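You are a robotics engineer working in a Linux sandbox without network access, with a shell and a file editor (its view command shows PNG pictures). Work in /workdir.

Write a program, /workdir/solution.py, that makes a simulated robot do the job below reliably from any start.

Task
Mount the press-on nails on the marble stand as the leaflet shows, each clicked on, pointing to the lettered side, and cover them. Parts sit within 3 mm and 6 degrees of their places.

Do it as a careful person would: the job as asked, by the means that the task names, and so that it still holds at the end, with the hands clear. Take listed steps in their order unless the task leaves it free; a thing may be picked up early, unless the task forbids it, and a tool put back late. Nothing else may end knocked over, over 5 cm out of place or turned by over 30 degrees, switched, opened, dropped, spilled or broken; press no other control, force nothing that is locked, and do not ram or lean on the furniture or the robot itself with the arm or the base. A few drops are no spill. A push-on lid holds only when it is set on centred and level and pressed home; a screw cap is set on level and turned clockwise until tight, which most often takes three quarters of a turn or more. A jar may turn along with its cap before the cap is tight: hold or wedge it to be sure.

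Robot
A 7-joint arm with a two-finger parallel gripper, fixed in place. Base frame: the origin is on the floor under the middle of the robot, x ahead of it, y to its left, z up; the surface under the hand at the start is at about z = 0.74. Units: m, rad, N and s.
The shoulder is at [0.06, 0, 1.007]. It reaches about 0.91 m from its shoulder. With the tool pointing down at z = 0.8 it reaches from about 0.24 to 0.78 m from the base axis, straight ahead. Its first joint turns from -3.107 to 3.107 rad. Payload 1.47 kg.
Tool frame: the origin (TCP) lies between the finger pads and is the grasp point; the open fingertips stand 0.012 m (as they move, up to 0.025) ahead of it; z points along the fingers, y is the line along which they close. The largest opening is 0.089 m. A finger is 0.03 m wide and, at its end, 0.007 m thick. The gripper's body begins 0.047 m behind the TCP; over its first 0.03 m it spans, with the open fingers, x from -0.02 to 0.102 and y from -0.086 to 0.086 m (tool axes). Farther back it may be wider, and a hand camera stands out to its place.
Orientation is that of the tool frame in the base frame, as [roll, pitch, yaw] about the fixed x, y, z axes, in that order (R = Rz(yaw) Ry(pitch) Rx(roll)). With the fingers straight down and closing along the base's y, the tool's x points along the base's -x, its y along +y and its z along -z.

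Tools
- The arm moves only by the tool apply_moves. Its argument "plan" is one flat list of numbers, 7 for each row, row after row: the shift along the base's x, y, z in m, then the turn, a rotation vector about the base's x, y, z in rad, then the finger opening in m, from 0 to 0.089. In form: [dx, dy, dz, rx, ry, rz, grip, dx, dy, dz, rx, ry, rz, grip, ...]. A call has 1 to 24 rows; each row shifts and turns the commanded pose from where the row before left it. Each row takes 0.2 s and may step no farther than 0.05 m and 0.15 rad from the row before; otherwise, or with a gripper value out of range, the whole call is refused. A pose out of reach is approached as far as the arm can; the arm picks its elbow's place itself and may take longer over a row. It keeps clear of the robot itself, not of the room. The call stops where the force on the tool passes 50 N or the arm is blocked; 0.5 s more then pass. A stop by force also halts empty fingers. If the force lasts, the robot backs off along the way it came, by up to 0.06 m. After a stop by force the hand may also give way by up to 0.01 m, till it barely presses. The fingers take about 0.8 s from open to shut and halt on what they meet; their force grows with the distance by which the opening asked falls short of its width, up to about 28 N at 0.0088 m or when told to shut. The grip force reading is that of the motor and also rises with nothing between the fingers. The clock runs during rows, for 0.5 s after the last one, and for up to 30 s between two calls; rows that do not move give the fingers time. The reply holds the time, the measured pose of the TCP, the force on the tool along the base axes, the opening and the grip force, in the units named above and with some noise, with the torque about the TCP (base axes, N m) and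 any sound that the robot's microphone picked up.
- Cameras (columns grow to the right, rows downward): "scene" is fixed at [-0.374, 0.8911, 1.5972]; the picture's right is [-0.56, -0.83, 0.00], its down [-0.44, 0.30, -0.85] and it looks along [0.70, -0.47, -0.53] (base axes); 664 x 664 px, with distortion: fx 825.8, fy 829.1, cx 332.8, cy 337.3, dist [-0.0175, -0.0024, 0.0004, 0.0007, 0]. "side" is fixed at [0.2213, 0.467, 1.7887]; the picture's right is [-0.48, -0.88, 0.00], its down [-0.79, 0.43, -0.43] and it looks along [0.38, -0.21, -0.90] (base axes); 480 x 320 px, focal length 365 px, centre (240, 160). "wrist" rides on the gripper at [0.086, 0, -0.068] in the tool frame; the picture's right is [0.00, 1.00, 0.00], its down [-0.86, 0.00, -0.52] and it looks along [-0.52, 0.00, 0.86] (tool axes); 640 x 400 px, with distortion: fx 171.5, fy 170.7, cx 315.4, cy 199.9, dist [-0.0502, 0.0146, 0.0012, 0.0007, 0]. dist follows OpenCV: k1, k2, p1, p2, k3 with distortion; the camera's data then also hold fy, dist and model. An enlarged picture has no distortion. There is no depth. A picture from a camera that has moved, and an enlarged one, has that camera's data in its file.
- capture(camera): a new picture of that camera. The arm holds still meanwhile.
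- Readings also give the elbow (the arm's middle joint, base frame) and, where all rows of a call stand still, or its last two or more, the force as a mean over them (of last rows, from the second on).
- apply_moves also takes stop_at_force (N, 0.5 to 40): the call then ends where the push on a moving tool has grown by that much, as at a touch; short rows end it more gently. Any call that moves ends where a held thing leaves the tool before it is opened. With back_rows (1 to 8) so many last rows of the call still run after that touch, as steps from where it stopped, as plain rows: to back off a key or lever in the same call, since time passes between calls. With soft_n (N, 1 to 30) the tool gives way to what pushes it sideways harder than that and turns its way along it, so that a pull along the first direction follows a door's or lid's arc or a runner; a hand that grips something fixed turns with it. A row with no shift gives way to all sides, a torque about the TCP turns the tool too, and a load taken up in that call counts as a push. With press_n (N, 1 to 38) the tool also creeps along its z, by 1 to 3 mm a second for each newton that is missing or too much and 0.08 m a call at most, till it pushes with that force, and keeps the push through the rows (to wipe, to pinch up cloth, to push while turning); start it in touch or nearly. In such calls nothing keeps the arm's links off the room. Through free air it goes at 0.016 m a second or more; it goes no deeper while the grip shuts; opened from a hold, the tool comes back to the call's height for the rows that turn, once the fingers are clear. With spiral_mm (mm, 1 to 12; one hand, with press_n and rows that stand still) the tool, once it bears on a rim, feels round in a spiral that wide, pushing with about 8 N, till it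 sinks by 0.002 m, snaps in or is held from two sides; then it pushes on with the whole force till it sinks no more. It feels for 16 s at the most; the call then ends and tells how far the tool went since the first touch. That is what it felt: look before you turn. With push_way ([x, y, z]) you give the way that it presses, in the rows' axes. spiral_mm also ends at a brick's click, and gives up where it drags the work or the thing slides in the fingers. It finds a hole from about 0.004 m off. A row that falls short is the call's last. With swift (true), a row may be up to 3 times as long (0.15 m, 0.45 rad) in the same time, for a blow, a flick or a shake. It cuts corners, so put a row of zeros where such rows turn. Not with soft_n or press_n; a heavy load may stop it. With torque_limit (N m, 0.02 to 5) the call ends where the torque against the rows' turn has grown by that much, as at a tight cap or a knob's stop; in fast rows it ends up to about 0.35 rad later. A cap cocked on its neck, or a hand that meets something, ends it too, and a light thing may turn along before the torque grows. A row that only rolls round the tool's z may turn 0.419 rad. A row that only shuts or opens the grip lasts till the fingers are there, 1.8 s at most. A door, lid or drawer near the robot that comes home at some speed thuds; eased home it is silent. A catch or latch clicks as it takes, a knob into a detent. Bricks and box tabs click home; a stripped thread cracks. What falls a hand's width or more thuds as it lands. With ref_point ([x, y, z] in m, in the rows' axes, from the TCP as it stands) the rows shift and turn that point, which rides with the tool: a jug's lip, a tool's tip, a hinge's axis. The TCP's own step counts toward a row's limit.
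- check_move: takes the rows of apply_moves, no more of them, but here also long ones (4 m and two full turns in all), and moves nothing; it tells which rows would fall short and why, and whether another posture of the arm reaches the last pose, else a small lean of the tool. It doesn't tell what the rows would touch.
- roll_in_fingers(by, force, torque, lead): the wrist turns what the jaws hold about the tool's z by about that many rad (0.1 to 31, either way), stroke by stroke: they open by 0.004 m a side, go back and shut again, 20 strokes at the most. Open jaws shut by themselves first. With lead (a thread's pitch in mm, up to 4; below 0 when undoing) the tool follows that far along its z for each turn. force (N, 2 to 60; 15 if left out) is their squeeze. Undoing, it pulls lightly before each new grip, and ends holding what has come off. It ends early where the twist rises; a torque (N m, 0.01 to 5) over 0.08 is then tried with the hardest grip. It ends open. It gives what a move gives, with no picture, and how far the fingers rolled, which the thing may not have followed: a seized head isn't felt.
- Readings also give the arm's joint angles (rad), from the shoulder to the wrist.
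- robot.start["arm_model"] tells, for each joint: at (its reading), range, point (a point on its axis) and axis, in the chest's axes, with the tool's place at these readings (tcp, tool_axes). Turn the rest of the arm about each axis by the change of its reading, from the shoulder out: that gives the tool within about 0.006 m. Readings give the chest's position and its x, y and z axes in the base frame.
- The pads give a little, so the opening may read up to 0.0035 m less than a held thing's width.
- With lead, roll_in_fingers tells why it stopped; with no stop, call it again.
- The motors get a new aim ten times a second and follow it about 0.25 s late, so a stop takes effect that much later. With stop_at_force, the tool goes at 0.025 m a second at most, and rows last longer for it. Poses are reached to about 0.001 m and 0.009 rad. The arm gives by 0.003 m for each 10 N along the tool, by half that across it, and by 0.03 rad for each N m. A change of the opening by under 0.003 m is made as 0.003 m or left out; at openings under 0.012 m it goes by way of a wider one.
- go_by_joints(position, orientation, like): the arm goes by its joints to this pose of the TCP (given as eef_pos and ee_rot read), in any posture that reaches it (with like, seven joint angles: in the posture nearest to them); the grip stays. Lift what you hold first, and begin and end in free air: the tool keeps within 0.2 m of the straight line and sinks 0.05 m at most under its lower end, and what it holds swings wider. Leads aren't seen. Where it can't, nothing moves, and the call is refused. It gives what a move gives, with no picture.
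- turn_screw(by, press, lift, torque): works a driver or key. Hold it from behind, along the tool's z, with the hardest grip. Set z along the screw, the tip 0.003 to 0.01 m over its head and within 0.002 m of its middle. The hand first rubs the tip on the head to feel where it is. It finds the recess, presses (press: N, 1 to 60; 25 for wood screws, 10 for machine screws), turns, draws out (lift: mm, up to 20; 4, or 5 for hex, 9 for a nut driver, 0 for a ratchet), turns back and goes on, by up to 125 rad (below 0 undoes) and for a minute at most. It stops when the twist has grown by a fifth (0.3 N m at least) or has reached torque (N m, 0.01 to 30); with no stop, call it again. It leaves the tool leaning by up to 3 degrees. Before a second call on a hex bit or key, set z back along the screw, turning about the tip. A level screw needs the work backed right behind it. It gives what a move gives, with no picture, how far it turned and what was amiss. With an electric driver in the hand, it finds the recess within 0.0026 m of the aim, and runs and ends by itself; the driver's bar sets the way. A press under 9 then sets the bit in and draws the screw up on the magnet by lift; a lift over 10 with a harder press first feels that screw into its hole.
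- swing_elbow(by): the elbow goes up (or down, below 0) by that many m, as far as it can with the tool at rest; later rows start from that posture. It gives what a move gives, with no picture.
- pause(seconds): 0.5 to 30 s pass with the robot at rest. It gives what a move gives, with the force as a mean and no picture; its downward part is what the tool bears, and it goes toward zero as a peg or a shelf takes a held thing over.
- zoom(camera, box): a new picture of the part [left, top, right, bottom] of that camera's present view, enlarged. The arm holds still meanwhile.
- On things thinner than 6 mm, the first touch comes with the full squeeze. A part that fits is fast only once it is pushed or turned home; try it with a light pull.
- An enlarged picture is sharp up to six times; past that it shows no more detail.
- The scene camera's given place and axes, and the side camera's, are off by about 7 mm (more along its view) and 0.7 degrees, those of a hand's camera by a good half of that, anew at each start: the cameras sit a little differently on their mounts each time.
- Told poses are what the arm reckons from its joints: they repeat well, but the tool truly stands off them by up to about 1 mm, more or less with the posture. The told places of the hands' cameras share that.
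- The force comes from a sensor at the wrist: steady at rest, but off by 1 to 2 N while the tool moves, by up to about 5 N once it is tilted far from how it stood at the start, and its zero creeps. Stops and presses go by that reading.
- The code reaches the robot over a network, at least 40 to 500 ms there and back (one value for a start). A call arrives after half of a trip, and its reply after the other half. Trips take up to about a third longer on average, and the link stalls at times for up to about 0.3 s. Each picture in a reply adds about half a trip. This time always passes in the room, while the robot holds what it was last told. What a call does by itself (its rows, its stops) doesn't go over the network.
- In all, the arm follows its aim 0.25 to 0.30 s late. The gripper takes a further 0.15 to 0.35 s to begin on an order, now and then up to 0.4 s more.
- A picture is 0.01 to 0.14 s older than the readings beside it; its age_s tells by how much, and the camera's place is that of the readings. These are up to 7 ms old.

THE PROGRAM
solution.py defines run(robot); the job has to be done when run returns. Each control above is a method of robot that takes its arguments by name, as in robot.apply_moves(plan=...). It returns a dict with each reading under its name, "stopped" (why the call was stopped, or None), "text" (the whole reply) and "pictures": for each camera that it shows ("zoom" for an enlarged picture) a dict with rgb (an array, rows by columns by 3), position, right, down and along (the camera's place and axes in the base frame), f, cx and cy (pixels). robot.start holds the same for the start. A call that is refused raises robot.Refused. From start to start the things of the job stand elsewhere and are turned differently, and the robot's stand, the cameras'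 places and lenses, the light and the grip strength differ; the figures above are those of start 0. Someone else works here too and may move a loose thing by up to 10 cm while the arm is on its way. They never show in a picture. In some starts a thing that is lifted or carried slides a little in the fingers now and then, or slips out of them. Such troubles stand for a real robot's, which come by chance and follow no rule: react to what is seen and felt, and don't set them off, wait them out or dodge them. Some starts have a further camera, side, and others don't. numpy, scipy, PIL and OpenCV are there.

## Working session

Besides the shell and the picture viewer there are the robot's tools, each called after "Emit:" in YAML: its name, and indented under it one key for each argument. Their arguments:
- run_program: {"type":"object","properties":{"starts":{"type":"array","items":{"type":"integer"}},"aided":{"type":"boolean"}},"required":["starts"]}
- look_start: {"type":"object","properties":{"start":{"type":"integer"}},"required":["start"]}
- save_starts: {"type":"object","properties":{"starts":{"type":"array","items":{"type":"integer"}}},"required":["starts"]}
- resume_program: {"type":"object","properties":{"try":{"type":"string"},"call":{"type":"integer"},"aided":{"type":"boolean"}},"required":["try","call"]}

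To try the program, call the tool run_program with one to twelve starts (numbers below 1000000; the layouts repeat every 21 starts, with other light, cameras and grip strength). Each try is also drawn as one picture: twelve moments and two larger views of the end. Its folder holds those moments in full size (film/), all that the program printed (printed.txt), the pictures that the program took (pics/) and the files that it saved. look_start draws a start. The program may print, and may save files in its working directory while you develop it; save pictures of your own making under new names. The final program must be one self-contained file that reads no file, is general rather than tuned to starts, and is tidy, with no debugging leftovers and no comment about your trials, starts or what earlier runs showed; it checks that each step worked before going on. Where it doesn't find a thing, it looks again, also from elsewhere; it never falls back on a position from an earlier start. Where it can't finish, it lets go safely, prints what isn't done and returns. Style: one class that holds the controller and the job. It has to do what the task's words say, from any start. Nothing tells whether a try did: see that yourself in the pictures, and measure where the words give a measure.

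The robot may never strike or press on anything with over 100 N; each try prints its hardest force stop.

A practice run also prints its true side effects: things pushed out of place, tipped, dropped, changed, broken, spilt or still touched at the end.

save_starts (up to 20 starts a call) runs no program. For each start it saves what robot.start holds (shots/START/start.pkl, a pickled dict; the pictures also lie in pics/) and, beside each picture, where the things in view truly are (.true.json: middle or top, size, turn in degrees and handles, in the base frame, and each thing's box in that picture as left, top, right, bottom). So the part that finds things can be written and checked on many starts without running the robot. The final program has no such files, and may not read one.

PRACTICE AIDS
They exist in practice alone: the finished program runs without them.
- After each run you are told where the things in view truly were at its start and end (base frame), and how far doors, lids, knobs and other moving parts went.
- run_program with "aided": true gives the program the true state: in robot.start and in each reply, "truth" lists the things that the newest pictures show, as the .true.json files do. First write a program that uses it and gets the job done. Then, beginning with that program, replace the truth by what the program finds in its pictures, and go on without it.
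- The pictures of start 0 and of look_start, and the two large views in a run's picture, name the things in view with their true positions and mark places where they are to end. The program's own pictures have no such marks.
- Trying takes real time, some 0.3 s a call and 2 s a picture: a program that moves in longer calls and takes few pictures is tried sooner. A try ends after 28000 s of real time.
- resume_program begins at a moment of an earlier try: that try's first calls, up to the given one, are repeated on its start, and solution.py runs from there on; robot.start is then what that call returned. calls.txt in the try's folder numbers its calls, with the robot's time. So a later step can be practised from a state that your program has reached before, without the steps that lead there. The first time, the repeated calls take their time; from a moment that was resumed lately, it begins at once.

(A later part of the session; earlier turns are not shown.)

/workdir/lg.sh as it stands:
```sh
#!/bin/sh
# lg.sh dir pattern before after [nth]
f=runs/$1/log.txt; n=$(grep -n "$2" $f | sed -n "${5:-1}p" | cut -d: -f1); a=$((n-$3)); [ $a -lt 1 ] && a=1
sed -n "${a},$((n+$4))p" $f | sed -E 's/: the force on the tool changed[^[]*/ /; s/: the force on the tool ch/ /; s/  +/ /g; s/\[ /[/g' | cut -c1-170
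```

Emit:
run_program:
  starts: [6,7,8,9,10,11,12,13,14,15,16,17]
  aided: true

```text
start 6: the program ran to its end; ended at 1824 s after 1365 calls; force stops 1, the hardest at 60 N; side effects: none; picture: runs/017_start6/film.png
truly, at the start (base frame, m): marble nail stand middle [0.598, -0.001, 0.753], turned -91.0 degrees; nail tip holder middle [0.632, 0.393, 0.771], turned -155.0 degrees; nail tip holder middle [0.596, 0.258, 0.771], turned 2.0 degrees; nail tip holder middle [0.588, 0.305, 0.771], turned -92.0 degrees; nail tip holder middle [0.704, 0.227, 0.763], turned -109.0 degrees; nail tip holder middle [0.52, 0.142, 0.75], turned -31.0 degrees; clear dust cover middle [0.688, 0.02, 0.782], turned -88.0 degrees; red press-on nail middle [0.687, -0.316, 0.748], turned 125.0 degrees; pink press-on nail middle [0.478, -0.282, 0.748], turned 16.0 degrees; white press-on nail middle [0.641, -0.396, 0.756], turned -119.0 degrees; purple press-on nail middle [0.588, -0.295, 0.756], turned -90.0 degrees; blue press-on nail middle [0.642, -0.262, 0.755], turned -71.0 degrees; nail tip board middle [0.6, -0.295, 0.747], turned -90.0 degrees
truly, at the end (base frame, m): marble nail stand middle [0.598, -0.001, 0.753], turned -91.0 degrees; nail tip holder middle [0.598, 0.0, 0.783], turned 11.0 degrees; nail tip holder middle [0.597, -0.088, 0.783], turned 14.0 degrees; nail tip holder middle [0.597, -0.045, 0.783], turned -169.0 degrees; nail tip holder middle [0.6, 0.088, 0.783], turned 65.0 degrees; nail tip holder middle [0.599, 0.043, 0.783], turned -65.0 degrees; clear dust cover middle [0.688, 0.02, 0.782], turned -88.0 degrees; red press-on nail middle [0.69, -0.386, 0.748], turned 128.0 degrees; pink press-on nail middle [0.478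, -0.282, 0.748], turned 16.0 degrees; white press-on nail middle [0.595, 0.0, 0.808], turned -94.0 degrees; purple press-on nail middle [0.595, -0.045, 0.807], turned -91.0 degrees; blue press-on nail middle [0.642, -0.262, 0.755], turned -71.0 degrees; tip holder board middle [0.598, 0.305, 0.744], turned -92.0 degrees; nail display leaflet middle [0.857, -0.012, 0.873], turned -88.0 degrees; nail tip board middle [0.6, -0.295, 0.747], turned -90.0 degrees
Setback: the holder is no longer where it was.
Setback: the holder is no longer where it was.
Setback: the red nail is no longer where it was.
Setback: the white nail does not sit at its place.
Setback: not found: white.
Setback: not found: white.
Setback: not found: white.
Setback: not found: white.
Setback: not found: white.
Setback: not found: white.
Setback: not found: white.
Setback: not found: white.
Setback: not found: white.
Not done: the red nail is not mounted; the pink nail is not mounted; the white nail is not mounted; the blue nail is not mounted; the cover is not on.
t 1824 calls 1341 pics 245 cpu 114

start 7: the program ran to its end; ended at 2042 s after 1644 calls; force stops 0; side effects: none; picture: runs/017_start7/film.png
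truly, at the start (base frame, m): marble nail stand middle [0.538, 0.142, 0.753], turned -96.0 degrees; nail tip holder middle [0.552, 0.556, 0.771], turned 85.0 degrees; nail tip holder middle [0.786, 0.409, 0.763], turned -114.0 degrees; nail tip holder middle [0.527, 0.478, 0.771], turned -82.0 degrees; nail tip holder middle [0.65, 0.363, 0.763], turned 42.0 degrees; nail tip holder middle [0.454, 0.474, 0.749], turned -81.0 degrees; clear dust cover middle [0.648, 0.176, 0.782], turned -93.0 degrees; red press-on nail middle [0.64, -0.221, 0.748], turned 2.0 degrees; pink press-on nail middle [0.58, -0.056, 0.754], turned -134.0 degrees; white press-on nail middle [0.634, -0.328, 0.748], turned -44.0 degrees; purple press-on nail middle [0.538, -0.145, 0.756], turned -90.0 degrees; blue press-on nail middle [0.623, -0.188, 0.746], turned -112.0 degrees; tip holder board middle [0.537, 0.479, 0.744], turned -82.0 degrees
truly, at the end (base frame, m): marble nail stand middle [0.538, 0.142, 0.753], turned -96.0 degrees; nail tip holder middle [0.538, 0.142, 0.783], turned 179.0 degrees; nail tip holder middle [0.542, 0.185, 0.783], turned 7.0 degrees; nail tip holder middle [0.529, 0.054, 0.783], turned 48.0 degrees; nail tip holder middle [0.533, 0.098, 0.783], turned 51.0 degrees; nail tip holder middle [0.424, 0.3, 0.763], turned -145.0 degrees; clear dust cover middle [0.648, 0.176, 0.782], turned -93.0 degrees; red press-on nail middle [0.64, -0.221, 0.748], turned 2.0 degrees; pink press-on nail middle [0.58, -0.056, 0.754], turned -134.0 degrees; white press-on nail middle [0.634, -0.328, 0.748], turned -44.0 degrees; purple press-on nail middle [0.538, -0.145, 0.756], turned -90.0 degrees; blue press-on nail middle [0.623, -0.188, 0.746], turned -112.0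 degrees; tip holder board middle [0.537, 0.479, 0.744], turned -82.0 degrees
truly, parts that move: noodle press thickness dial turns from 0 (shut) to 100 (open) degrees: 0 at the start, 0 to 0 on the way, 0 at the end
Setback: the holder does not go in.
Setback: the holder does not go in.
Setback: the holder does not go in.
Setback: the hand met something on its way.
Setback: the holder does not go in.
Setback: the holder does not go in.
Setback: the holder does not go in.
Setback: the holder does not go in.
Setback: the holder does not go in.
Setback: the holder does not go in.
Not done: 1 holders are not in their holes; the red nail is not mounted; the pink nail is not mounted; the white nail is not mounted; the purple nail is not mounted; the blue nail is not mounted; the cover is not on.
t 2042 calls 1644 pics 241 cpu 66

start 8: the program ran to its end; ended at 1560 s after 1060 calls; force stops 0; side effects: none; picture: runs/017_start8/film.png
truly, at the start (base frame, m): marble nail stand middle [0.611, 0.047, 0.753], turned -85.0 degrees; nail tip holder middle [0.778, 0.35, 0.763], turned 48.0 degrees; nail tip holder middle [0.791, 0.434, 0.763], turned -126.0 degrees; nail tip holder middle [0.64, 0.355, 0.771], turned -90.0 degrees; nail tip holder middle [0.563, 0.233, 0.749], turned -91.0 degrees; nail tip holder middle [0.489, 0.358, 0.763], turned -116.0 degrees; clear dust cover middle [0.749, 0.068, 0.782], turned -103.0 degrees; red press-on nail middle [0.751, -0.26, 0.748], turned -149.0 degrees; pink press-on nail middle [0.631, -0.167, 0.754], turned -13.0 degrees; white press-on nail middle [0.753, -0.177, 0.748], turned 88.0 degrees; purple press-on nail middle [0.638, -0.245, 0.756], turned -90.0 degrees; blue press-on nail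 middle [0.679, -0.158, 0.754], turned -52.0 degrees; nail tip board middle [0.65, -0.245, 0.747], turned -90.0 degrees
truly, at the end (base frame, m): marble nail stand middle [0.611, 0.047, 0.753], turned -85.0 degrees; nail tip holder middle [0.612, 0.047, 0.783], turned -164.0 degrees; nail tip holder middle [0.607, 0.091, 0.783], turned -1.0 degrees; nail tip holder middle [0.615, 0.003, 0.783], turned -161.0 degrees; nail tip holder middle [0.603, 0.135, 0.783], turned 169.0 degrees; nail tip holder middle [0.619, -0.04, 0.783], turned 62.0 degrees; clear dust cover middle [0.611, 0.047, 0.802], turned -85.0 degrees; red press-on nail middle [0.6, 0.135, 0.807], turned -85.0 degrees; pink press-on nail middle [0.605, 0.09, 0.807], turned -85.0 degrees; white press-on nail middle [0.609, 0.046, 0.807], turned -85.0 degrees; purple press-on nail middle [0.613, 0.003, 0.807], turned -85.0 degrees; blue press-on nail middle [0.617, -0.04, 0.807], turned -85.0 degrees; nail display leaflet middle [0.937, 0.033, 0.873], turned -87.0 degrees; nail tip board middle [0.65, -0.245, 0.747], turned -90.0 degrees; tip holder board middle [0.65, 0.355, 0.744], turned -90.0 degrees
The nails are mounted and covered.
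t 1560 calls 1045 pics 141 cpu 63

start 9: the program ran to its end; ended at 1184 s after 1024 calls; force stops 0; side effects: none; picture: runs/017_start9/film.png
truly, at the start (base frame, m): marble nail stand middle [0.54, -0.095, 0.753], turned -90.0 degrees; nail tip holder middle [0.63, 0.416, 0.763], turned 97.0 degrees; nail tip holder middle [0.543, 0.465, 0.763], turned 126.0 degrees; nail tip holder middle [0.526, 0.197, 0.771], turned -84.0 degrees; nail tip holder middle [0.724, 0.19, 0.763], turned 170.0 degrees; nail tip holder middle [0.589, 0.113, 0.771], turned -29.0 degrees; clear dust cover middle [0.629, -0.086, 0.782], turned -90.0 degrees; red press-on nail middle [0.693, -0.564, 0.748], turned -178.0 degrees; pink press-on nail middle [0.447, -0.043, 0.748], turned -72.0 degrees; white press-on nail middle [0.695, -0.387, 0.748], turned 119.0 degrees; purple press-on nail middle [0.538, -0.395, 0.756], turned -90.0 degrees; blue press-on nail middle [0.473, -0.368, 0.746], turned 100.0 degrees; nail tip board middle [0.55, -0.395, 0.747], turned -90.0 degrees; nail display leaflet middle [0.803, -0.113, 0.873], turned -96.0 degrees
truly, at the end (base frame, m): marble nail stand middle [0.54, -0.095, 0.753], turned -90.0 degrees; nail tip holder middle [0.541, -0.007, 0.783], turned 39.0 degrees; nail tip holder middle [0.54, -0.096, 0.783], turned 54.0 degrees; nail tip holder middle [0.541, -0.184, 0.783], turned -146.0 degrees; nail tip holder middle [0.541, -0.05, 0.783], turned 125.0 degrees; nail tip holder middle [0.54, -0.139, 0.783], turned -58.0 degrees; clear dust cover middle [0.541, -0.095, 0.802], turned -90.0 degrees; red press-on nail middle [0.538, -0.007, 0.807], turned -90.0 degrees; pink press-on nail middle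 [0.538, -0.05, 0.807], turned -91.0 degrees; white press-on nail middle [0.538, -0.096, 0.807], turned -90.0 degrees; purple press-on nail middle [0.537, -0.139, 0.807], turned -90.0 degrees; blue press-on nail middle [0.539, -0.184, 0.807], turned -88.0 degrees; nail display leaflet middle [0.803, -0.113, 0.873], turned -96.0 degrees; tip holder board middle [0.536, 0.198, 0.744], turned -84.0 degrees; nail tip board middle [0.55, -0.395, 0.747], turned -90.0 degrees
The nails are mounted and covered.
t 1184 calls 1023 pics 132 cpu 61

start 10: the program ran to its end; ended at 1900 s after 1364 calls; force stops 0; side effects: none; picture: runs/017_start10/film.png
truly, at the start (base frame, m): marble nail stand middle [0.538, 0.166, 0.753], turned -84.0 degrees; nail tip holder middle [0.57, 0.502, 0.771], turned 84.0 degrees; nail tip holder middle [0.65, 0.351, 0.763], turned 28.0 degrees; nail tip holder middle [0.537, 0.454, 0.771], turned -87.0 degrees; nail tip holder middle [0.636, 0.423, 0.763], turned -169.0 degrees; nail tip holder middle [0.522, 0.41, 0.771], turned -167.0 degrees; clear dust cover middle [0.65, 0.157, 0.782], turned -93.0 degrees; red press-on nail middle [0.676, -0.144, 0.748], turned 13.0 degrees; pink press-on nail middle [0.441, -0.175, 0.748], turned -43.0 degrees; white press-on nail middle [0.74, -0.335, 0.748], turned -138.0 degrees; purple press-on nail middle [0.555, -0.139, 0.756], turned -90.0 degrees; blue press-on nail middle [0.465, -0.145, 0.746], turned 144.0 degrees; nail tip board middle [0.567, -0.139, 0.747], turned -90.0 degrees
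truly, at the end (base frame, m): marble nail stand middle [0.538, 0.166, 0.753], turned -84.0 degrees; nail tip holder middle [0.534, 0.21, 0.783], turned 93.0 degrees; nail tip holder middle [0.538, 0.165, 0.783], turned 38.0 degrees; nail tip holder middle [0.543, 0.123, 0.783], turned -80.0 degrees; nail tip holder middle [0.529, 0.253, 0.783], turned -162.0 degrees; nail tip holder middle [0.547, 0.078, 0.783], turned 178.0 degrees; clear dust cover middle [0.539, 0.166, 0.802], turned -84.0 degrees; red press-on nail middle [0.526, 0.253, 0.807], turned -84.0 degrees; pink press-on nail middle [0.531, 0.21, 0.807], turned -85.0 degrees; white press-on nail middle [0.536, 0.165, 0.807], turned -83.0 degrees; purple press-on nail middle [0.541, 0.122, 0.807], turned -85.0 degrees; blue press-on nail middle [0.545, 0.078, 0.807], turned -83.0 degrees; nail display leaflet middle [0.829, 0.136, 0.873], turned -81.0 degrees; tip holder board middle [0.547, 0.454, 0.744], turned -87.0 degrees; nail tip board middle [0.567, -0.139, 0.747], turned -90.0 degrees
Setback: the red nail slipped out of the fingers.
Setback: the white nail is no longer where it was.
Setback: the red nail is no longer where it was.
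Setback: the red nail is no longer where it was.
Setback: the cover does not go in.
Setback: the cover slipped out of the fingers.
Setback: the hand met something on its way.
The nails are mounted and covered.
t 1900 calls 1360 pics 199 cpu 101

start 11: the program ran to its end; ended at 1305 s after 1084 calls; force stops 0; side effects: none; picture: runs/017_start11/film.png
truly, at the start (base frame, m): marble nail stand middle [0.527, 0.055, 0.753], turned -84.0 degrees; nail tip holder middle [0.748, 0.484, 0.763], turned 82.0 degrees; nail tip holder middle [0.449, 0.359, 0.763], turned -137.0 degrees; nail tip holder middle [0.575, 0.34, 0.771], turned -87.0 degrees; nail tip holder middle [0.734, 0.274, 0.763], turned 99.0 degrees; nail tip holder middle [0.585, 0.565, 0.763], turned -79.0 degrees; clear dust cover middle [0.629, 0.067, 0.782], turned -89.0 degrees; red press-on nail middle [0.67, -0.376, 0.748], turned -102.0 degrees; pink press-on nail middle [0.579, -0.087, 0.748], turned 81.0 degrees; white press-on nail middle [0.622, -0.308, 0.748], turned 170.0 degrees; purple press-on nail middle [0.538, -0.245, 0.756], turned -90.0 degrees; blue press-on nail middle [0.616, -0.249, 0.746], turned -159.0 degrees; tip holder board middle [0.585, 0.341, 0.744], turned -87.0 degrees
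truly, at the end (base frame, m): marble nail stand middle [0.527, 0.055, 0.753], turned -84.0 degrees; nail tip holder middle [0.517, 0.142, 0.783], turned 140.0 degrees; nail tip holder middle [0.536, -0.032, 0.783], turned -5.0 degrees; nail tip holder middle [0.532, 0.011, 0.783], turned -121.0 degrees; nail tip holder middle [0.526, 0.055, 0.783], turned 155.0 degrees; nail tip holder middle [0.522, 0.098, 0.783], turned 178.0 degrees; clear dust cover middle [0.528, 0.055, 0.802], turned -84.0 degrees; red press-on nail middle [0.515, 0.142, 0.807], turned -84.0 degrees; pink press-on nail middle [0.519, 0.098, 0.807], turned -85.0 degrees; white press-on nail middle [0.524, 0.055, 0.807], turned -86.0 degrees; purple press-on nail middle [0.529, 0.011, 0.807], turned -84.0 degrees; blue press-on nail middle [0.534, -0.033, 0.807], turned -85.0 degrees; nail display leaflet middle [0.789, 0.026, 0.873], turned -90.0 degrees; tip holder board middle [0.585, 0.341, 0.744], turned -87.0 degrees; nail tip board middle [0.55, -0.245, 0.747], turned -90.0 degrees
truly, parts that move: noodle press thickness dial turns from 0 (shut) to 100 (open) degrees: 0 at the start, 0 to 0 on the way, 0 at the end
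The nails are mounted and covered.
t 1305 calls 1084 pics 136 cpu 67

start 12: the program ran to its end; ended at 926 s after 626 calls; force stops 0; side effects: none; picture: runs/017_start12/film.png
truly, at the start (base frame, m): marble nail stand middle [0.545, 0.068, 0.753], turned -85.0 degrees; nail tip holder middle [0.529, 0.426, 0.771], turned 59.0 degrees; nail tip holder middle [0.723, 0.306, 0.763], turned 126.0 degrees; nail tip holder middle [0.54, 0.355, 0.771], turned -90.0 degrees; nail tip holder middle [0.65, 0.33, 0.763], turned -31.0 degrees; nail tip holder middle [0.665, 0.504, 0.763], turned -44.0 degrees; clear dust cover middle [0.64, 0.055, 0.782], turned -90.0 degrees; red press-on nail middle [0.702, -0.326, 0.748], turned -59.0 degrees; pink press-on nail middle [0.633, -0.184, 0.748], turned 98.0 degrees; white press-on nail middle [0.661, -0.403, 0.748], turned -178.0 degrees; purple press-on nail middle [0.538, -0.245, 0.756], turned -90.0 degrees; blue press-on nail middle [0.559, -0.149, 0.754], turned -81.0 degrees; nail tip board middle [0.55, -0.245, 0.747], turned -90.0 degrees
truly, at the end (base frame, m): marble nail stand middle [0.545, 0.068, 0.753], turned -85.0 degrees; nail tip holder middle [0.549, 0.024, 0.783], turned 156.0 degrees; nail tip holder middle [0.541, 0.111, 0.783], turned 74.0 degrees; nail tip holder middle [0.605, -0.024, 0.75], turned 174.0 degrees; nail tip holder middle [0.553, -0.019, 0.783], turned -144.0 degrees; nail tip holder middle [0.545, 0.068, 0.783], turned -165.0 degrees; clear dust cover middle [0.642, 0.055, 0.782], turned -89.0 degrees; red press-on nail middle [0.702, -0.326, 0.748], turned -59.0 degrees; pink press-on nail middle [0.633, -0.184, 0.748], turned 98.0 degrees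; white press-on nail middle [0.661, -0.403, 0.748], turned -178.0 degrees; purple press-on nail middle [0.538, -0.245, 0.756], turned -90.0 degrees; blue press-on nail middle [0.559, -0.149, 0.754], turned -81.0 degrees; nail display leaflet middle [0.811, 0.03, 0.873], turned -98.0 degrees; nail tip board middle [0.55, -0.245, 0.747], turned -90.0 degrees; tip holder board middle [0.55, 0.355, 0.744], turned -90.0 degrees
Setback: the holder slipped out of the fingers.
Setback: the holder offers no grasp.
Setback: the holder does not sit at its place.
Setback: the holder offers no grasp.
Setback: the holder offers no grasp.
Setback: the holder offers no grasp.
Setback: the holder offers no grasp.
Setback: the holder offers no grasp.
Setback: the holder offers no grasp.
Setback: the holder offers no grasp.
Setback: the holder offers no grasp.
Setback: the holder offers no grasp.
Setback: the holder offers no grasp.
Setback: the holder offers no grasp.
Setback: the holder offers no grasp.
Not done: 1 holders are not in their holes; the red nail is not mounted; the pink nail is not mounted; the white nail is not mounted; the purple nail is not mounted; the blue nail is not mounted; the cover is not on.
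t 926 calls 623 pics 119 cpu 80

start 13: the program ran to its end; ended at 1539 s after 1251 calls; force stops 0; side effects: none; picture: runs/017_start13/film.png
truly, at the start (base frame, m): marble nail stand middle [0.52, 0.002, 0.753], turned -91.0 degrees; nail tip holder middle [0.691, 0.51, 0.763], turned 132.0 degrees; nail tip holder middle [0.654, 0.229, 0.763], turned 47.0 degrees; nail tip holder middle [0.53, 0.288, 0.771], turned -83.0 degrees; nail tip holder middle [0.56, 0.154, 0.771], turned 77.0 degrees; nail tip holder middle [0.625, 0.476, 0.763], turned 105.0 degrees; clear dust cover middle [0.623, 0.007, 0.782], turned -93.0 degrees; red press-on nail middle [0.724, -0.221, 0.748], turned 120.0 degrees; pink press-on nail middle [0.448, -0.085, 0.748], turned 38.0 degrees; white press-on nail middle [0.634, -0.375, 0.748], turned 56.0 degrees; purple press-on nail middle [0.538, -0.295, 0.756], turned -90.0 degrees; blue press-on nail middle [0.467, -0.252, 0.746], turned 77.0 degrees; tip holder board middle [0.54, 0.289, 0.744], turned -83.0 degrees
truly, at the end (base frame, m): marble nail stand middle [0.52, 0.002, 0.753], turned -91.0 degrees; nail tip holder middle [0.522, 0.09, 0.783], turned -126.0 degrees; nail tip holder middle [0.519, 0.002, 0.783], turned 13.0 degrees; nail tip holder middle [0.518, -0.041, 0.783], turned -126.0 degrees; nail tip holder middle [0.517, -0.086, 0.783], turned 3.0 degrees; nail tip holder middle [0.521, 0.046, 0.783], turned 33.0 degrees; clear dust cover middle [0.52, 0.002, 0.802], turned -91.0 degrees; red press-on nail middle [0.519, 0.09, 0.807], turned -92.0 degrees; pink press-on nail middle [0.519, 0.046, 0.807], turned -91.0 degrees; white press-on nail middle [0.517, 0.002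, 0.807], turned -92.0 degrees; purple press-on nail middle [0.516, -0.041, 0.807], turned -91.0 degrees; blue press-on nail middle [0.515, -0.086, 0.807], turned -91.0 degrees; nail display leaflet middle [0.804, 0.042, 0.873], turned -96.0 degrees; tip holder board middle [0.54, 0.289, 0.744], turned -83.0 degrees; nail tip board middle [0.55, -0.295, 0.747], turned -90.0 degrees
Setback: not found: white.
Setback: the blue nail slipped out of the fingers.
Setback: the blue nail slipped out of the fingers.
The nails are mounted and covered.
t 1539 calls 1246 pics 163 cpu 84

start 14: the program ran to its end; ended at 1637 s after 1284 calls; force stops 0; side effects: none; picture: runs/017_start14/film.png
truly, at the start (base frame, m): marble nail stand middle [0.521, 0.013, 0.753], turned -83.0 degrees; nail tip holder middle [0.575, 0.209, 0.771], turned 150.0 degrees; nail tip holder middle [0.357, 0.189, 0.763], turned -163.0 degrees; nail tip holder middle [0.54, 0.305, 0.771], turned -90.0 degrees; nail tip holder middle [0.614, 0.535, 0.763], turned -77.0 degrees; nail tip holder middle [0.634, 0.231, 0.763], turned -99.0 degrees; clear dust cover middle [0.644, -0.002, 0.782], turned -99.0 degrees; red press-on nail middle [0.74, -0.304, 0.748], turned -59.0 degrees; pink press-on nail middle [0.568, -0.337, 0.754], turned -73.0 degrees; white press-on nail middle [0.671, -0.289, 0.748], turned -79.0 degrees; purple press-on nail middle [0.538, -0.295, 0.756], turned -90.0 degrees; blue press-on nail middle [0.483, -0.184, 0.746], turned -74.0 degrees; tip holder board middle [0.55, 0.305, 0.744], turned -90.0 degrees; nail display leaflet middle [0.844, 0.035, 0.873], turned -78.0 degrees; nail tip board middle [0.55, -0.295, 0.747], turned -90.0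 degrees
truly, at the end (base frame, m): marble nail stand middle [0.465, 0.005, 0.753], turned -87.0 degrees; nail tip holder middle [0.467, -0.038, 0.783], turned 106.0 degrees; nail tip holder middle [0.47, -0.084, 0.783], turned 173.0 degrees; nail tip holder middle [0.465, 0.004, 0.783], turned -121.0 degrees; nail tip holder middle [0.46, 0.092, 0.783], turned 76.0 degrees; nail tip holder middle [0.464, 0.048, 0.783], turned -121.0 degrees; clear dust cover middle [0.466, 0.004, 0.802], turned -87.0 degrees; red press-on nail middle [0.458, 0.092, 0.807], turned -87.0 degrees; pink press-on nail middle [0.461, 0.048, 0.807], turned -87.0 degrees; white press-on nail middle [0.462, 0.004, 0.807], turned -87.0 degrees; purple press-on nail middle [0.465, -0.039, 0.807], turned -87.0 degrees; blue press-on nail middle [0.468, -0.084, 0.807], turned -87.0 degrees; nail tip board middle [0.55, -0.295, 0.747], turned -90.0 degrees; tip holder board middle [0.55, 0.305, 0.744], turned -90.0 degrees; nail display leaflet middle [0.844, 0.035, 0.873], turned -78.0 degrees
Setback: the stand was not felt.
Setback: not found: holder.
Setback: the holder slipped out of the fingers.
Setback: the red nail slipped out of the fingers.
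The nails are mounted and covered.
t 1637 calls 1268 pics 172 cpu 75

start 15: the program ran to its end; ended at 1308 s after 1061 calls; force stops 0; side effects: none; picture: runs/017_start15/film.png
truly, at the start (base frame, m): marble nail stand middle [0.54, 0.019, 0.753], turned -91.0 degrees; nail tip holder middle [0.38, 0.286, 0.763], turned -110.0 degrees; nail tip holder middle [0.679, 0.194, 0.763], turned -123.0 degrees; nail tip holder middle [0.561, 0.303, 0.771], turned -89.0 degrees; nail tip holder middle [0.661, 0.434, 0.763], turned -147.0 degrees; nail tip holder middle [0.545, 0.39, 0.771], turned 88.0 degrees; clear dust cover middle [0.642, 0.01, 0.782], turned -99.0 degrees; red press-on nail middle [0.663, -0.531, 0.748], turned -89.0 degrees; pink press-on nail middle [0.616, -0.207, 0.748], turned 28.0 degrees; white press-on nail middle [0.701, -0.284, 0.748], turned -82.0 degrees; purple press-on nail middle [0.538, -0.295, 0.756], turned -90.0 degrees; blue press-on nail middle [0.551, -0.141, 0.747], turned 122.0 degrees; nail tip board middle [0.55, -0.295, 0.747], turned -90.0 degrees
truly, at the end (base frame, m): marble nail stand middle [0.54, 0.019, 0.753], turned -91.0 degrees; nail tip holder middle [0.539, -0.069, 0.783], turned 177.0 degrees; nail tip holder middle [0.541, 0.062, 0.783], turned -157.0 degrees; nail tip holder middle [0.539, -0.025, 0.783], turned -130.0 degrees; nail tip holder middle [0.541, 0.106, 0.783], turned -33.0 degrees; nail tip holder middle [0.539, 0.018, 0.783], turned 41.0 degrees; clear dust cover middle [0.54, 0.018, 0.802], turned -91.0 degrees; red press-on nail middle [0.539, 0.106, 0.807], turned -91.0 degrees; pink press-on nail middle [0.538, 0.062, 0.807], turned -89.0 degrees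; white press-on nail middle [0.537, 0.018, 0.807], turned -90.0 degrees; purple press-on nail middle [0.536, -0.025, 0.807], turned -91.0 degrees; blue press-on nail middle [0.537, -0.069, 0.807], turned -88.0 degrees; nail display leaflet middle [0.835, 0.006, 0.873], turned -99.0 degrees; tip holder board middle [0.571, 0.303, 0.744], turned -89.0 degrees; nail tip board middle [0.55, -0.295, 0.747], turned -90.0 degrees
truly, parts that move: noodle press thickness dial turns from 0 (shut) to 100 (open) degrees: 0 at the start, 0 to 0 on the way, 0 at the end
The nails are mounted and covered.
t 1308 calls 1055 pics 139 cpu 64

start 16: the program ran to its end; ended at 1843 s after 1517 calls; force stops 1, the hardest at 50 N; side effects: none; picture: runs/017_start16/film.png
truly, at the start (base frame, m): marble nail stand middle [0.544, 0.009, 0.753], turned -89.0 degrees; nail tip holder middle [0.485, 0.174, 0.763], turned -84.0 degrees; nail tip holder middle [0.711, 0.286, 0.763], turned 73.0 degrees; nail tip holder middle [0.563, 0.309, 0.771], turned -91.0 degrees; nail tip holder middle [0.374, 0.35, 0.763], turned -20.0 degrees; nail tip holder middle [0.676, 0.236, 0.763], turned -85.0 degrees; clear dust cover middle [0.654, 0.007, 0.782], turned -95.0 degrees; red press-on nail middle [0.66, -0.3, 0.748], turned -105.0 degrees; pink press-on nail middle [0.45, 0.048, 0.748], turned 117.0 degrees; white press-on nail middle [0.752, -0.288, 0.748], turned 159.0 degrees; purple press-on nail middle [0.538, -0.295, 0.756], turned -90.0 degrees; blue press-on nail middle [0.384, -0.06, 0.746], turned 158.0 degrees; tip holder board middle [0.573, 0.309, 0.744], turned -91.0 degrees
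truly, at the end (base frame, m): marble nail stand middle [0.544, 0.009, 0.753], turned -89.0 degrees; nail tip holder middle [0.546, -0.08, 0.783], turned 164.0 degrees; nail tip holder middle [0.541, 0.097, 0.783], turned 24.0 degrees; nail tip holder middle [0.543, 0.052, 0.783], turned -138.0 degrees; nail tip holder middle [0.544, 0.009, 0.783], turned -50.0 degrees; nail tip holder middle [0.544, -0.035, 0.783], turned 11.0 degrees; clear dust cover middle [0.654, 0.007, 0.782], turned -95.0 degrees; red press-on nail middle [0.539, 0.096, 0.807], turned -89.0 degrees; pink press-on nail middle [0.54, 0.052, 0.807], turned -86.0 degrees; white press-on nail middle [0.752, -0.288, 0.748], turned 159.0 degrees; purple press-on nail middle [0.542, -0.035, 0.807], turned -89.0 degrees; blue press-on nail middle [0.544, -0.08, 0.807], turned -89.0 degrees; nail tip board middle [0.55, -0.295, 0.747], turned -90.0 degrees; purple towel middle [0.891, -0.44, 0.763], its own corners [[0.895, -0.359, 0.743], [0.78, -0.457, 0.749], [0.991, -0.499, 0.743], [0.859, -0.366, 0.788]], 27% lying open; nail display leaflet middle [0.84, -0.028, 0.873], turned -96.0 degrees
truly, parts that move: noodle press thickness dial turns from 0 (shut) to 100 (open) degrees: 0 at the start, 0 to 0 on the way, 0 at the end
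Setback: the holder does not go in.
Setback: the holder does not sit at its place.
Setback: the holder is no longer where it was.
Setback: the holder is no longer where it was.
Setback: the hand met something on its way.
Setback: the holder is no longer where it was.
Setback: the purple nail is no longer where it was.
Setback: the white nail is no longer where it was.
Setback: the blue nail is no longer where it was.
Setback: the purple nail is no longer where it was.
Setback: the pink nail is no longer where it was.
Setback: the white nail is no longer where it was.
Setback: the pink nail is no longer where it was.
Setback: the purple nail is no longer where it was.
Setback: the white nail is no longer where it was.
Setback: the white nail is no longer where it was.
Setback: the white nail is no longer where it was.
Setback: the white nail is no longer where it was.
Setback: the white nail is no longer where it was.
Setback: the white nail is no longer where it was.
Setback: the white nail is no longer where it was.
Not done: the white nail is not mounted; the cover is not on.
t 1843 calls 1514 pics 244 cpu 124

start 17: the program ran to its end; ended at 1740 s after 1436 calls; force stops 0; side effects: none; picture: runs/017_start17/film.png
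truly, at the start (base frame, m): marble nail stand middle [0.551, 0.149, 0.753], turned -92.0 degrees; nail tip holder middle [0.472, 0.345, 0.763], turned -106.0 degrees; nail tip holder middle [0.732, 0.455, 0.763], turned 103.0 degrees; nail tip holder middle [0.54, 0.455, 0.771], turned -90.0 degrees; nail tip holder middle [0.409, 0.483, 0.763], turned -165.0 degrees; nail tip holder middle [0.636, 0.381, 0.749], turned -77.0 degrees; clear dust cover middle [0.652, 0.155, 0.782], turned -91.0 degrees; red press-on nail middle [0.644, -0.206, 0.748], turned 169.0 degrees; pink press-on nail middle [0.454, 0.143, 0.748], turned -31.0 degrees; white press-on nail middle [0.645, -0.291, 0.748], turned 102.0 degrees; purple press-on nail middle [0.538, -0.145, 0.756], turned -90.0 degrees; blue press-on nail middle [0.611, -0.109, 0.75], turned 5.0 degrees; tip holder board middle [0.55, 0.455, 0.744], turned -90.0 degrees; nail display leaflet middle [0.832, 0.118, 0.873], turned -84.0 degrees
truly, at the end (base frame, m): marble nail stand middle [0.551, 0.149, 0.753], turned -92.0 degrees; nail tip holder middle [0.552, 0.15, 0.783], turned 99.0 degrees; nail tip holder middle [0.553, 0.194, 0.783], turned -68.0 degrees; nail tip holder middle [0.547, 0.061, 0.783], turned 179.0 degrees; nail tip holder middle [0.55, 0.106, 0.783], turned -141.0 degrees; nail tip holder middle [0.555, 0.237, 0.783], turned -113.0 degrees; clear dust cover middle [0.652, 0.155, 0.782], turned -91.0 degrees; purple press-on nail middle [0.547, 0.106, 0.807], turned -92.0 degrees; blue press-on nail middle [0.611, -0.109, 0.75], turned 5.0 degrees; nail tip board middle [0.55, -0.145, 0.747], turned -90.0 degrees; nail display leaflet middle [0.832, 0.118, 0.873], turned -84.0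 degrees; purple towel middle [0.891, -0.29, 0.763], its own corners [[0.895, -0.209, 0.743], [0.78, -0.307, 0.749], [0.991, -0.349, 0.743], [0.859, -0.216, 0.788]], 27% lying open
truly, parts that move: noodle press thickness dial turns from 0 (shut) to 100 (open) degrees: 0 at the start, 0 to 0 on the way, 0 at the end
Setback: the holder slipped out of the fingers.
Setback: the holder slipped out of the fingers.
Setback: the holder is no longer where it was.
Setback: the red nail does not go in.
Setback: the white nail slipped out of the fingers.
Setback: the pink nail is no longer where it was.
Setback: the blue nail offers no grasp.
Setback: the white nail is no longer where it was.
Setback: the blue nail offers no grasp.
Setback: the blue nail offers no grasp.
Setback: the blue nail offers no grasp.
Setback: the blue nail offers no grasp.
Setback: the blue nail offers no grasp.
Setback: the blue nail offers no grasp.
Setback: the blue nail offers no grasp.
Setback: the blue nail offers no grasp.
Not done: the blue nail is not mounted; the cover is not on.
t 1740 calls 1432 pics 196 cpu 144
```

```bash
cd /workdir; ./lg.sh 017_start6 "SETBACK the white nail does not sit" 42 12 | cut -c1-150
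```

```text
 940.7 #691 hold [0.12 -0.01 28.09] w13.7 <white [643.6 -396.7 748.5] rpy[0. 0. 151.3] s0.89>
 942.2 #692 insert 0
 955.2 #700 line_up 0
 955.2 #701 fit stand [v111] s0.83 d [-0.98 0.72 0. ] [0. 0. 0.08]
 955.2 #702 hold [-4.29 0.23 28.09] w13.7 <white [603.1 -1.8 834.6] rpy[0. 2.6 -178.6] s0.89>
 955.2 #702 in_hand v112 [0.34 0.49 0.32 0.53 0.38] [-4.41 0.24 -0. ] [-0.1 -2.4 -2.3]
 955.2 #702 fit holder [v112] s0.81 d [0.23 0.72 0. ] [0. 0. 0.]
 955.2 #702 -> <white [597.7 -0.5 797.8] rpy[0. 0. 179.3] s0.00> cpu 0.1
 958.7 #704 reach 4s [594.6 -0.5 840. ] err [0.19 -0.4 0.19] [0.22 0.18 0.45]
 958.7 #704 line_up 0
 958.7 #705 fit stand [v113] s0.82 d [0.31 0.17 0. ] [0. 0. 0.02]
 958.7 #706 hold [-4.82 0.5 28.09] w13.7 <white [598.3 -0.5 811.9] rpy[-0.1 2.2 178.9] s0.89>
 958.7 #706 in_hand v114 [0.62 0.52 0.56 0.42 0.44] [-0.53 0.27 -0. ] [-0. -2.3 0.8]
 958.7 #706 fit holder [v114] s0.53 d [0.09 0.71 0. ] [0. 0. 0.]
 958.7 #706 -> <white [597.9 -0.3 797.8] rpy[0. 0. 179.3] s0.00> cpu 0.1
 961.6 #708 reach 3s [595.4 -0.7 836.7] err [0. 0.2 0.15] [-0.26 -0.14 -0.35]
 965.0 #709 ! None stopped in row 13: the force on the to [596.1 -0.8 829.1] [-0.2 0.3 0.8] w13.7
 968.1 #711 ! None stopped in row 6: the force on the too [595.8 -0.8 829.2] [0. -0.2 0.8] w13.7
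 969.4 #712 feel_down 20.0 True [0.3 -0.2 -7.6] [-0.1 -0.2 0.5]
 969.4 #712 press
 971.7 #714 bear [-0.3 0.4 0. ] [1.3 -0.1 4.6 -0.01 0.05 0.02]
 972.8 #715 bear [0.3 0.1 0.1] [0. 0.6 6.7 -0.01 -0.05 0.02]
 974.0 #716 bear [0. 0.2 0.1] [0.3 0. 9.5 0.02 -0.09 0.02]
 975.2 #717 bear [0.3 0.5 0. ] [0.2 -0.5 14.4 0.04 -0.09 0.01]
 976.3 #718 bear [0. 0.1 0. ] [0.9 0.9 17.5 0.02 -0.07 0.03]
 977.4 #719 bear [0.5 0.4 -0.1] [0.1 0.5 20.9 -0.04 -0.12 0.03]
 978.7 #720 bear [0. -0.1 -0.1] [0.7 1.2 24. 0.02 -0.13 0.02]
 979.8 #721 bear [0.4 0.5 -0.2] [-0.5 -0.2 28.8 -0.04 -0.12 0.01]
 980.9 #722 bear [-0.2 0.2 -0.3] [0.5 0.8 31.4 -0.02 -0.16 0.02]
 982.0 #723 bear [-0.4 0.4 -0.5] [-0.8 0.2 35.6 -0.12 -0.13 0.02]
 983.2 #724 bear [-0.2 0.3 -0.7] [-1.1 0.6 38.5 -0.05 -0.09 0.02]
 984.4 #725 ! None stopped in row 2: the force on the too [593.8 0.1 823.9] [-0.7 0.1 3.2] w13.7
 984.4 #725 bear [-1.9 0.8 -5.3] [-0.7 0.1 3.2 0.02 -0.06 0.02]
 985.5 #726 bear [0.1 0.8 -5.1] [-0.1 0.3 1.3 0.01 0.02 0.02]
 985.5 #726 -> False cpu 0.0
 985.5 #726 release 0.004
 989.4 #729 confirm <white [598.3 0.3 795.7] rpy[0.3 0.1 179.1] s0.89 seat0>
 989.4 #730 recognise [v115] <white [597.9 -0.7 797.8] rpy[0.3 0.1 176.1] s0.67> d [0.09 0.39 0. ] dyaw -3.0
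 989.4 #730 push_home <white [597.9 -0.7 797.8] rpy[0.3 0.1 176.1] s0.89 seat0>
 994.4 #735 fit stand [v116] s0.77 d [-0.34 0.04 0. ] [0. 0. 0.01]
 994.4 #735 confirm <white [597.5 -0.6 797.8] rpy[0.3 0.1 176.2] s0.89 seat0>
 994.4 #736 recognise [v117] <white [587.2 -14.5 797.8] rpy[0.3 0.1 170.6] s0.10> d [-10.24 -13.49 0. ] dyaw -5.6
 994.4 #736 SETBACK the white nail does not sit at its place
 994.4 #736 SETBACK the white nail does not sit at its place
 994.4 #736 let_go
 994.4 #736 search
1000.8 #741 search
1000.8 #741 survey
1025.1 #761 REFUSED go_by_joints it found no way there; nothing [-0.94 -0.64 1.3 1.88 0.69 1.38 2.44] [-0.76 -0.73 1.11 2.04 0.61 1.54 2.44] [0.43 0.3
1038.5 #772 fit board [v119 v120 v121 ..] s0.84 d [-0.04 1.41 0. ] [0. 0. -0.34]
1038.5 #772 fit board [v119 v120 v121 ..] s0.52 d [0.6 -0.81 0. ] [0. 0. 1.95]
1038.5 #772 fit leaflet [v119 v120 v121 ..] s0.91 d [-0.01 1.47 0. ] [0. 0. -1.04]
1038.5 #772 inspect [white] [611.1 -28.1 749.8]
1047.1 #777 inspect [white] [611.4 36.2 749.8]
1050.1 #780 inspect [white] [621.8 96.3 749.8]
```

```bash
cd /workdir && grep -n " ! " runs/017_start6/log.txt runs/017_start16/log.txt | grep -v "stopped in row [0-9]*: the force on the too" | grep -v snap | cut -c1-200 | head; grep -n -i "50 N\|60 N\|passed" runs/017_start6/calls.txt runs/017_start16/calls.txt | head -5 | cut -c1-300; head -5 runs/017_start6/calls.txt | cut -c1-200
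```

```text
runs/017_start6/log.txt:11:  56.7 #42     ! None stopped in row 17: the force on the to [599.3 -23.7 791.2] [0.3 0.2 0.3] w0.0
runs/017_start6/log.txt:112: 326.5 #237    ! None stopped in row 15: the force on the to [597.9 -88.6 793.8] [ 1.  -2.6  0.2] w19.6
runs/017_start6/log.txt:173: 430.0 #320    ! None stopped in row 12: the force on the to [595.3 -44.8 795.2] [ 1.7 -2.  -0.3] w19.6
runs/017_start6/log.txt:261: 581.7 #439    ! None stopped in row 14: the force on the to [597.1  -1.  796.7] [-0.3  0.1  1.2] w19.6
runs/017_start6/log.txt:281: 638.0 #479    ! None stopped in row 14: the force on the to [449.7  81.5 781.3] [-1.   1.1  0.6] w17.6
runs/017_start6/log.txt:319: 709.4 #531    ! None stopped in row 14: the force on the to [596.1  42.6 794.2] [0.  0.5 0.7] w19.9
runs/017_start6/log.txt:358: 791.2 #588    ! None stopped in row 14: the force on the to [595.6  87.3 795.6] [-0.3 -0.1  0.9] w19.9
runs/017_start6/log.txt:390: 862.1 #638    ! None stopped in row 16: the force on the to [599.2 -45.6 827.3] [0.  0.4 1.5] w12.9
runs/017_start6/log.txt:443: 965.0 #709    ! None stopped in row 13: the force on the to [596.1  -0.8 829.1] [-0.2  0.3  0.8] w13.7
runs/017_start16/log.txt:10:  54.1 #44     ! None stopped in row 17: the force on the to [546.7 -15.7 792. ] [-0.4 -0.1  0.5] w0.0
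1 0.8 s apply_moves
2 1.8 s apply_moves
3 3.2 s go_by_joints
4 4.8 s go_by_joints
5 6.3 s go_by_joints
```

```bash
cd /workdir && grep -h -B1 "SETBACK the .* is no longer" runs/017_start{6,10,16,17}/log.txt | grep recognise | sed -E 's/  +/ /g; s/\[ /[/g' | cut -c1-130; grep -c . runs/017_start16/log.txt
```

```text
 449.3 #335 recognise [v63] <holder [705.6 225.6 739.2] rpy[0. 0. 2.2] s0.44> d [2.06 0.27 0. ] dyaw 0.3
 472.0 #352 recognise [v67] <holder [705.6 228.1 741.4] rpy[0. 0. 0.6] s0.76> d [-2.15 3.5 0. ] dyaw 0.8
 893.4 #661 recognise [v106] <red [672.1 -330.9 741.3] rpy[0. 0. 35.] s0.04> d [-11.99 -12.1 0. ] dyaw 0.6
 764.9 #531 recognise [v86] <white [421.2 -16.7 740.9] rpy[0. 0. 89.4] s0.84> d [0.26 4.1 0. ] dyaw 0.1
1249.8 #875 recognise [v128] <red [628.8 -15.5 756.1] rpy[-165.3 -1.9 19.4] s0.74> d [-1.63 3.68 0. ] dyaw -0.1
1402.0 #976 recognise [v138] <red [384. 135.3 746.3] rpy[80. -3.3 119.3] s0.63> d [5.13 2.43 0. ] dyaw -2.8
 476.8 #413 recognise [v78] <holder [371.5 354.6 742.1] rpy[0. 0. 5.3] s0.74> d [-4.98 3.88 0. ] dyaw 0.1
 498.3 #432 recognise [v82] <holder [549. -78. 762.6] rpy[0. 0. 8.4] s0.63> d [5.36 1.07 0. ] dyaw 3.9
 691.7 #591 recognise [v111] <holder [676.8 240.6 742.1] rpy[0. 0. 14.8] s0.68> d [3.37 4.91 0. ] dyaw 1.7
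 932.7 #800 recognise [v145] <purple [537.1 -294.9 748.9] rpy[0. 0. -180.] s0.77> d [-4.16 1.26 0. ] dyaw 0.2
1041.3 #888 recognise [v157] <white [752. -287.9 741.1] rpy[0. 0. 69.3] s0.89> d [3.76 3.73 0. ] dyaw 0.8
1145.1 #965 recognise [v164] <blue [391.1 -55.8 742.1] rpy[0. 0. 59.1] s0.77> d [-2.72 4.84 0. ] dyaw -1.8
1306.5 #1093 recognise [v181] <purple [536.8 -294.9 749.2] rpy[0. 0. 179.9] s0.70> d [-4.26 1.65 0. ] dyaw 0.0
1333.0 #1111 recognise [v185] <pink [386.6 107.4 748.9] rpy[-90.1 -2.2 -150.1] s0.62> d [-0.93 -4.28 0. ] dyaw 1.0
1362.3 #1134 recognise [v189] <white [752.1 -287.6 740.4] rpy[0. 0. 69.1] s0.70> d [3.51 3.87 0. ] dyaw 0.6
1454.1 #1202 recognise [v196] <pink [386.2 60.5 743.2] rpy[0. 0. 149.] s0.77> d [-4.46 -2.66 0. ] dyaw -0.5
1544.1 #1281 recognise [v208] <purple [537.7 -294.7 748.5] rpy[0. 0. -179.8] s0.78> d [-3.83 1.54 0. ] dyaw 0.3
1568.9 #1300 recognise [v212] <white [752.1 -287.5 740.5] rpy[0. 0. 69.2] s0.79> d [3.53 3.83 0. ] dyaw 0.6
1675.7 #1391 recognise [v224] <white [751.8 -287.7 741.1] rpy[0. 0. 69.2] s0.93> d [3.78 3.69 0. ] dyaw 0.5
1709.1 #1416 recognise [v228] <white [751.9 -287.9 740.8] rpy[0. 0. 69.2] s0.94> d [3.57 3.62 0. ] dyaw 0.8
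1737.8 #1438 recognise [v232] <white [751.9 -287.4 740.8] rpy[0. 0. 69.3] s0.86> d [3.77 4.19 0. ] dyaw 0.7
1771.0 #1463 recognise [v236] <white [752.1 -288.1 740.8] rpy[0. 0. 69.3] s0.95> d [4.1 3.41 0. ] dyaw 0.7
1803.9 #1487 recognise [v240] <white [752.1 -287.7 740.5] rpy[0. 0. 69.2] s0.82> d [3.64 3.82 0. ] dyaw 0.5
1838.0 #1512 recognise [v244] <white [752.2 -287.7 740.6] rpy[0. 0. 69.2] s0.80> d [3.76 3.77 0. ] dyaw 0.7
 520.9 #421 recognise [v69] <holder [599.8 368.6 750.4] rpy[92.4 0.5 91.9] s0.00> d [-12. -12. 0.] dyaw 0.0
1167.3 #978 recognise [v136] <pink [449.5 124.1 753.9] rpy[-137.2 -1.5 41.8] s0.15> d [-5.93 -12.86 0. ] dyaw -16.3
1210.1 #1009 recognise [v143] <white [613.6 -281.8 739.7] rpy[-26.7 7.1 119.8] s0.25> d [-2.59 -3.7 0. ] dyaw 0.3
987
```

```bash
cd /workdir && for s in 016_start0 016_start1 016_start2 016_start3 016_start4 016_start5 017_start6 017_start7 017_start8 017_start9 017_start10 017_start11 017_start12 017_start13 017_start14 017_start15 017_start16 017_start17; do echo -n "${s#*_} "; grep -B1 "fit fingertips" runs/$s/log.txt | sed -E 's/^.*fit //; s/\[v[^]]*\]//; s/  +/ /g; s/\[ /[/g; s/d \[[^]]*\] \[[^]]*\] mount//; s/\[0. 0. 0.\]//' | tr '\n' ' '; echo; done; python3 dbg.py 017_start16 8 9 10 12 14 16
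```

```text
start0 stand s0.90  [-2.75 3.09 0.79 0.29 -0.05 -0.56] fingertips s0.51 d [0.35 0.1 -0. ]  
start1 stand s0.90  [3.95 2.46 -4.6 -0.49 0.15 -0.57] fingertips s0.41 d [0.59 0.9 0. ]  
start2 stand s0.96  [2.26 -1.16 -5.83 -0.12 0.12 -0.39] fingertips s0.65 d [0.93 1.54 -0. ]  
start3 stand s0.99  [-0.59 5.72 -1.98 0.06 0.32 -0.01] fingertips s0.51 d [0.75 0.2 0. ]  
start4 stand s0.94  [-1.57 -3.21 -2.65 -0.3 -0.13 -0.11] fingertips s0.58 d [0.35 0.52 -0. ]  
start5 stand s1.00  [3.06 0.18 -0.06 -0.11 0. -0.13] fingertips s0.57 d [0.29 0.83 0. ]  
start6 stand s0.90  [1.91 -1.02 5.76 0.23 0.11 0.25] fingertips s0.56 d [2.47 0.03 -0. ]  
start7 stand s0.83  [4.04 -0.48 -10.15 0.07 -0.4 0.12] fingertips s0.54 d [-0.64 -0.8 0. ]  
start8 stand s0.95  [7.93 -0.27 -6.22 0.07 0.35 -0.03] fingertips s0.72 d [0.58 0.67 0. ]  
start9 stand s0.95  [-1.63 1.15 4.05 -0.51 0.08 -0.54] fingertips s0.61 d [0.61 1.22 -0. ]  
start10 stand s0.98  [4.6 -1.17 -0.29 -0.17 -0.15 -0.14] fingertips s0.69 d [1.92 0.32 -0. ]  
start11 stand s0.97  [-0.39 2.27 6.3 -0.37 0.16 -0.6 ] fingertips s0.67 d [0.55 -0.89 -0. ]  
start12 stand s0.99  [6.02 -0.43 4.45 0.39 0.83 0.07] fingertips s0.68 d [0.86 -0.37 -0. ]  
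start13 stand s0.97  [1.73 1.16 -1.7 -0.43 -0.31 -0.03] fingertips s0.61 d [-0.07 -0.14 0. ]  
start14 stand s0.96  [5.01 1.59 3.72 -0.08 0.15 -0.41] fingertips s0.75 d [-0.56 -0.06 -0. ]  
start15 stand s0.97  [1.99 -0.13 5.3 -0.27 0.28 -0.64] fingertips s0.68 d [0.94 -1.26 0. ]  
start16 stand s0.85  [2.68 -2.04 1.14 -0.09 -0.14 -0.2 ] fingertips s0.44 d [2.2 1.23 -0. ]  
start17 stand s0.98  [-3.74 -3.91 -2.42 -0.02 -0.07 0.06] fingertips s0.61 d [1.62 0.71 -0. ]  
```

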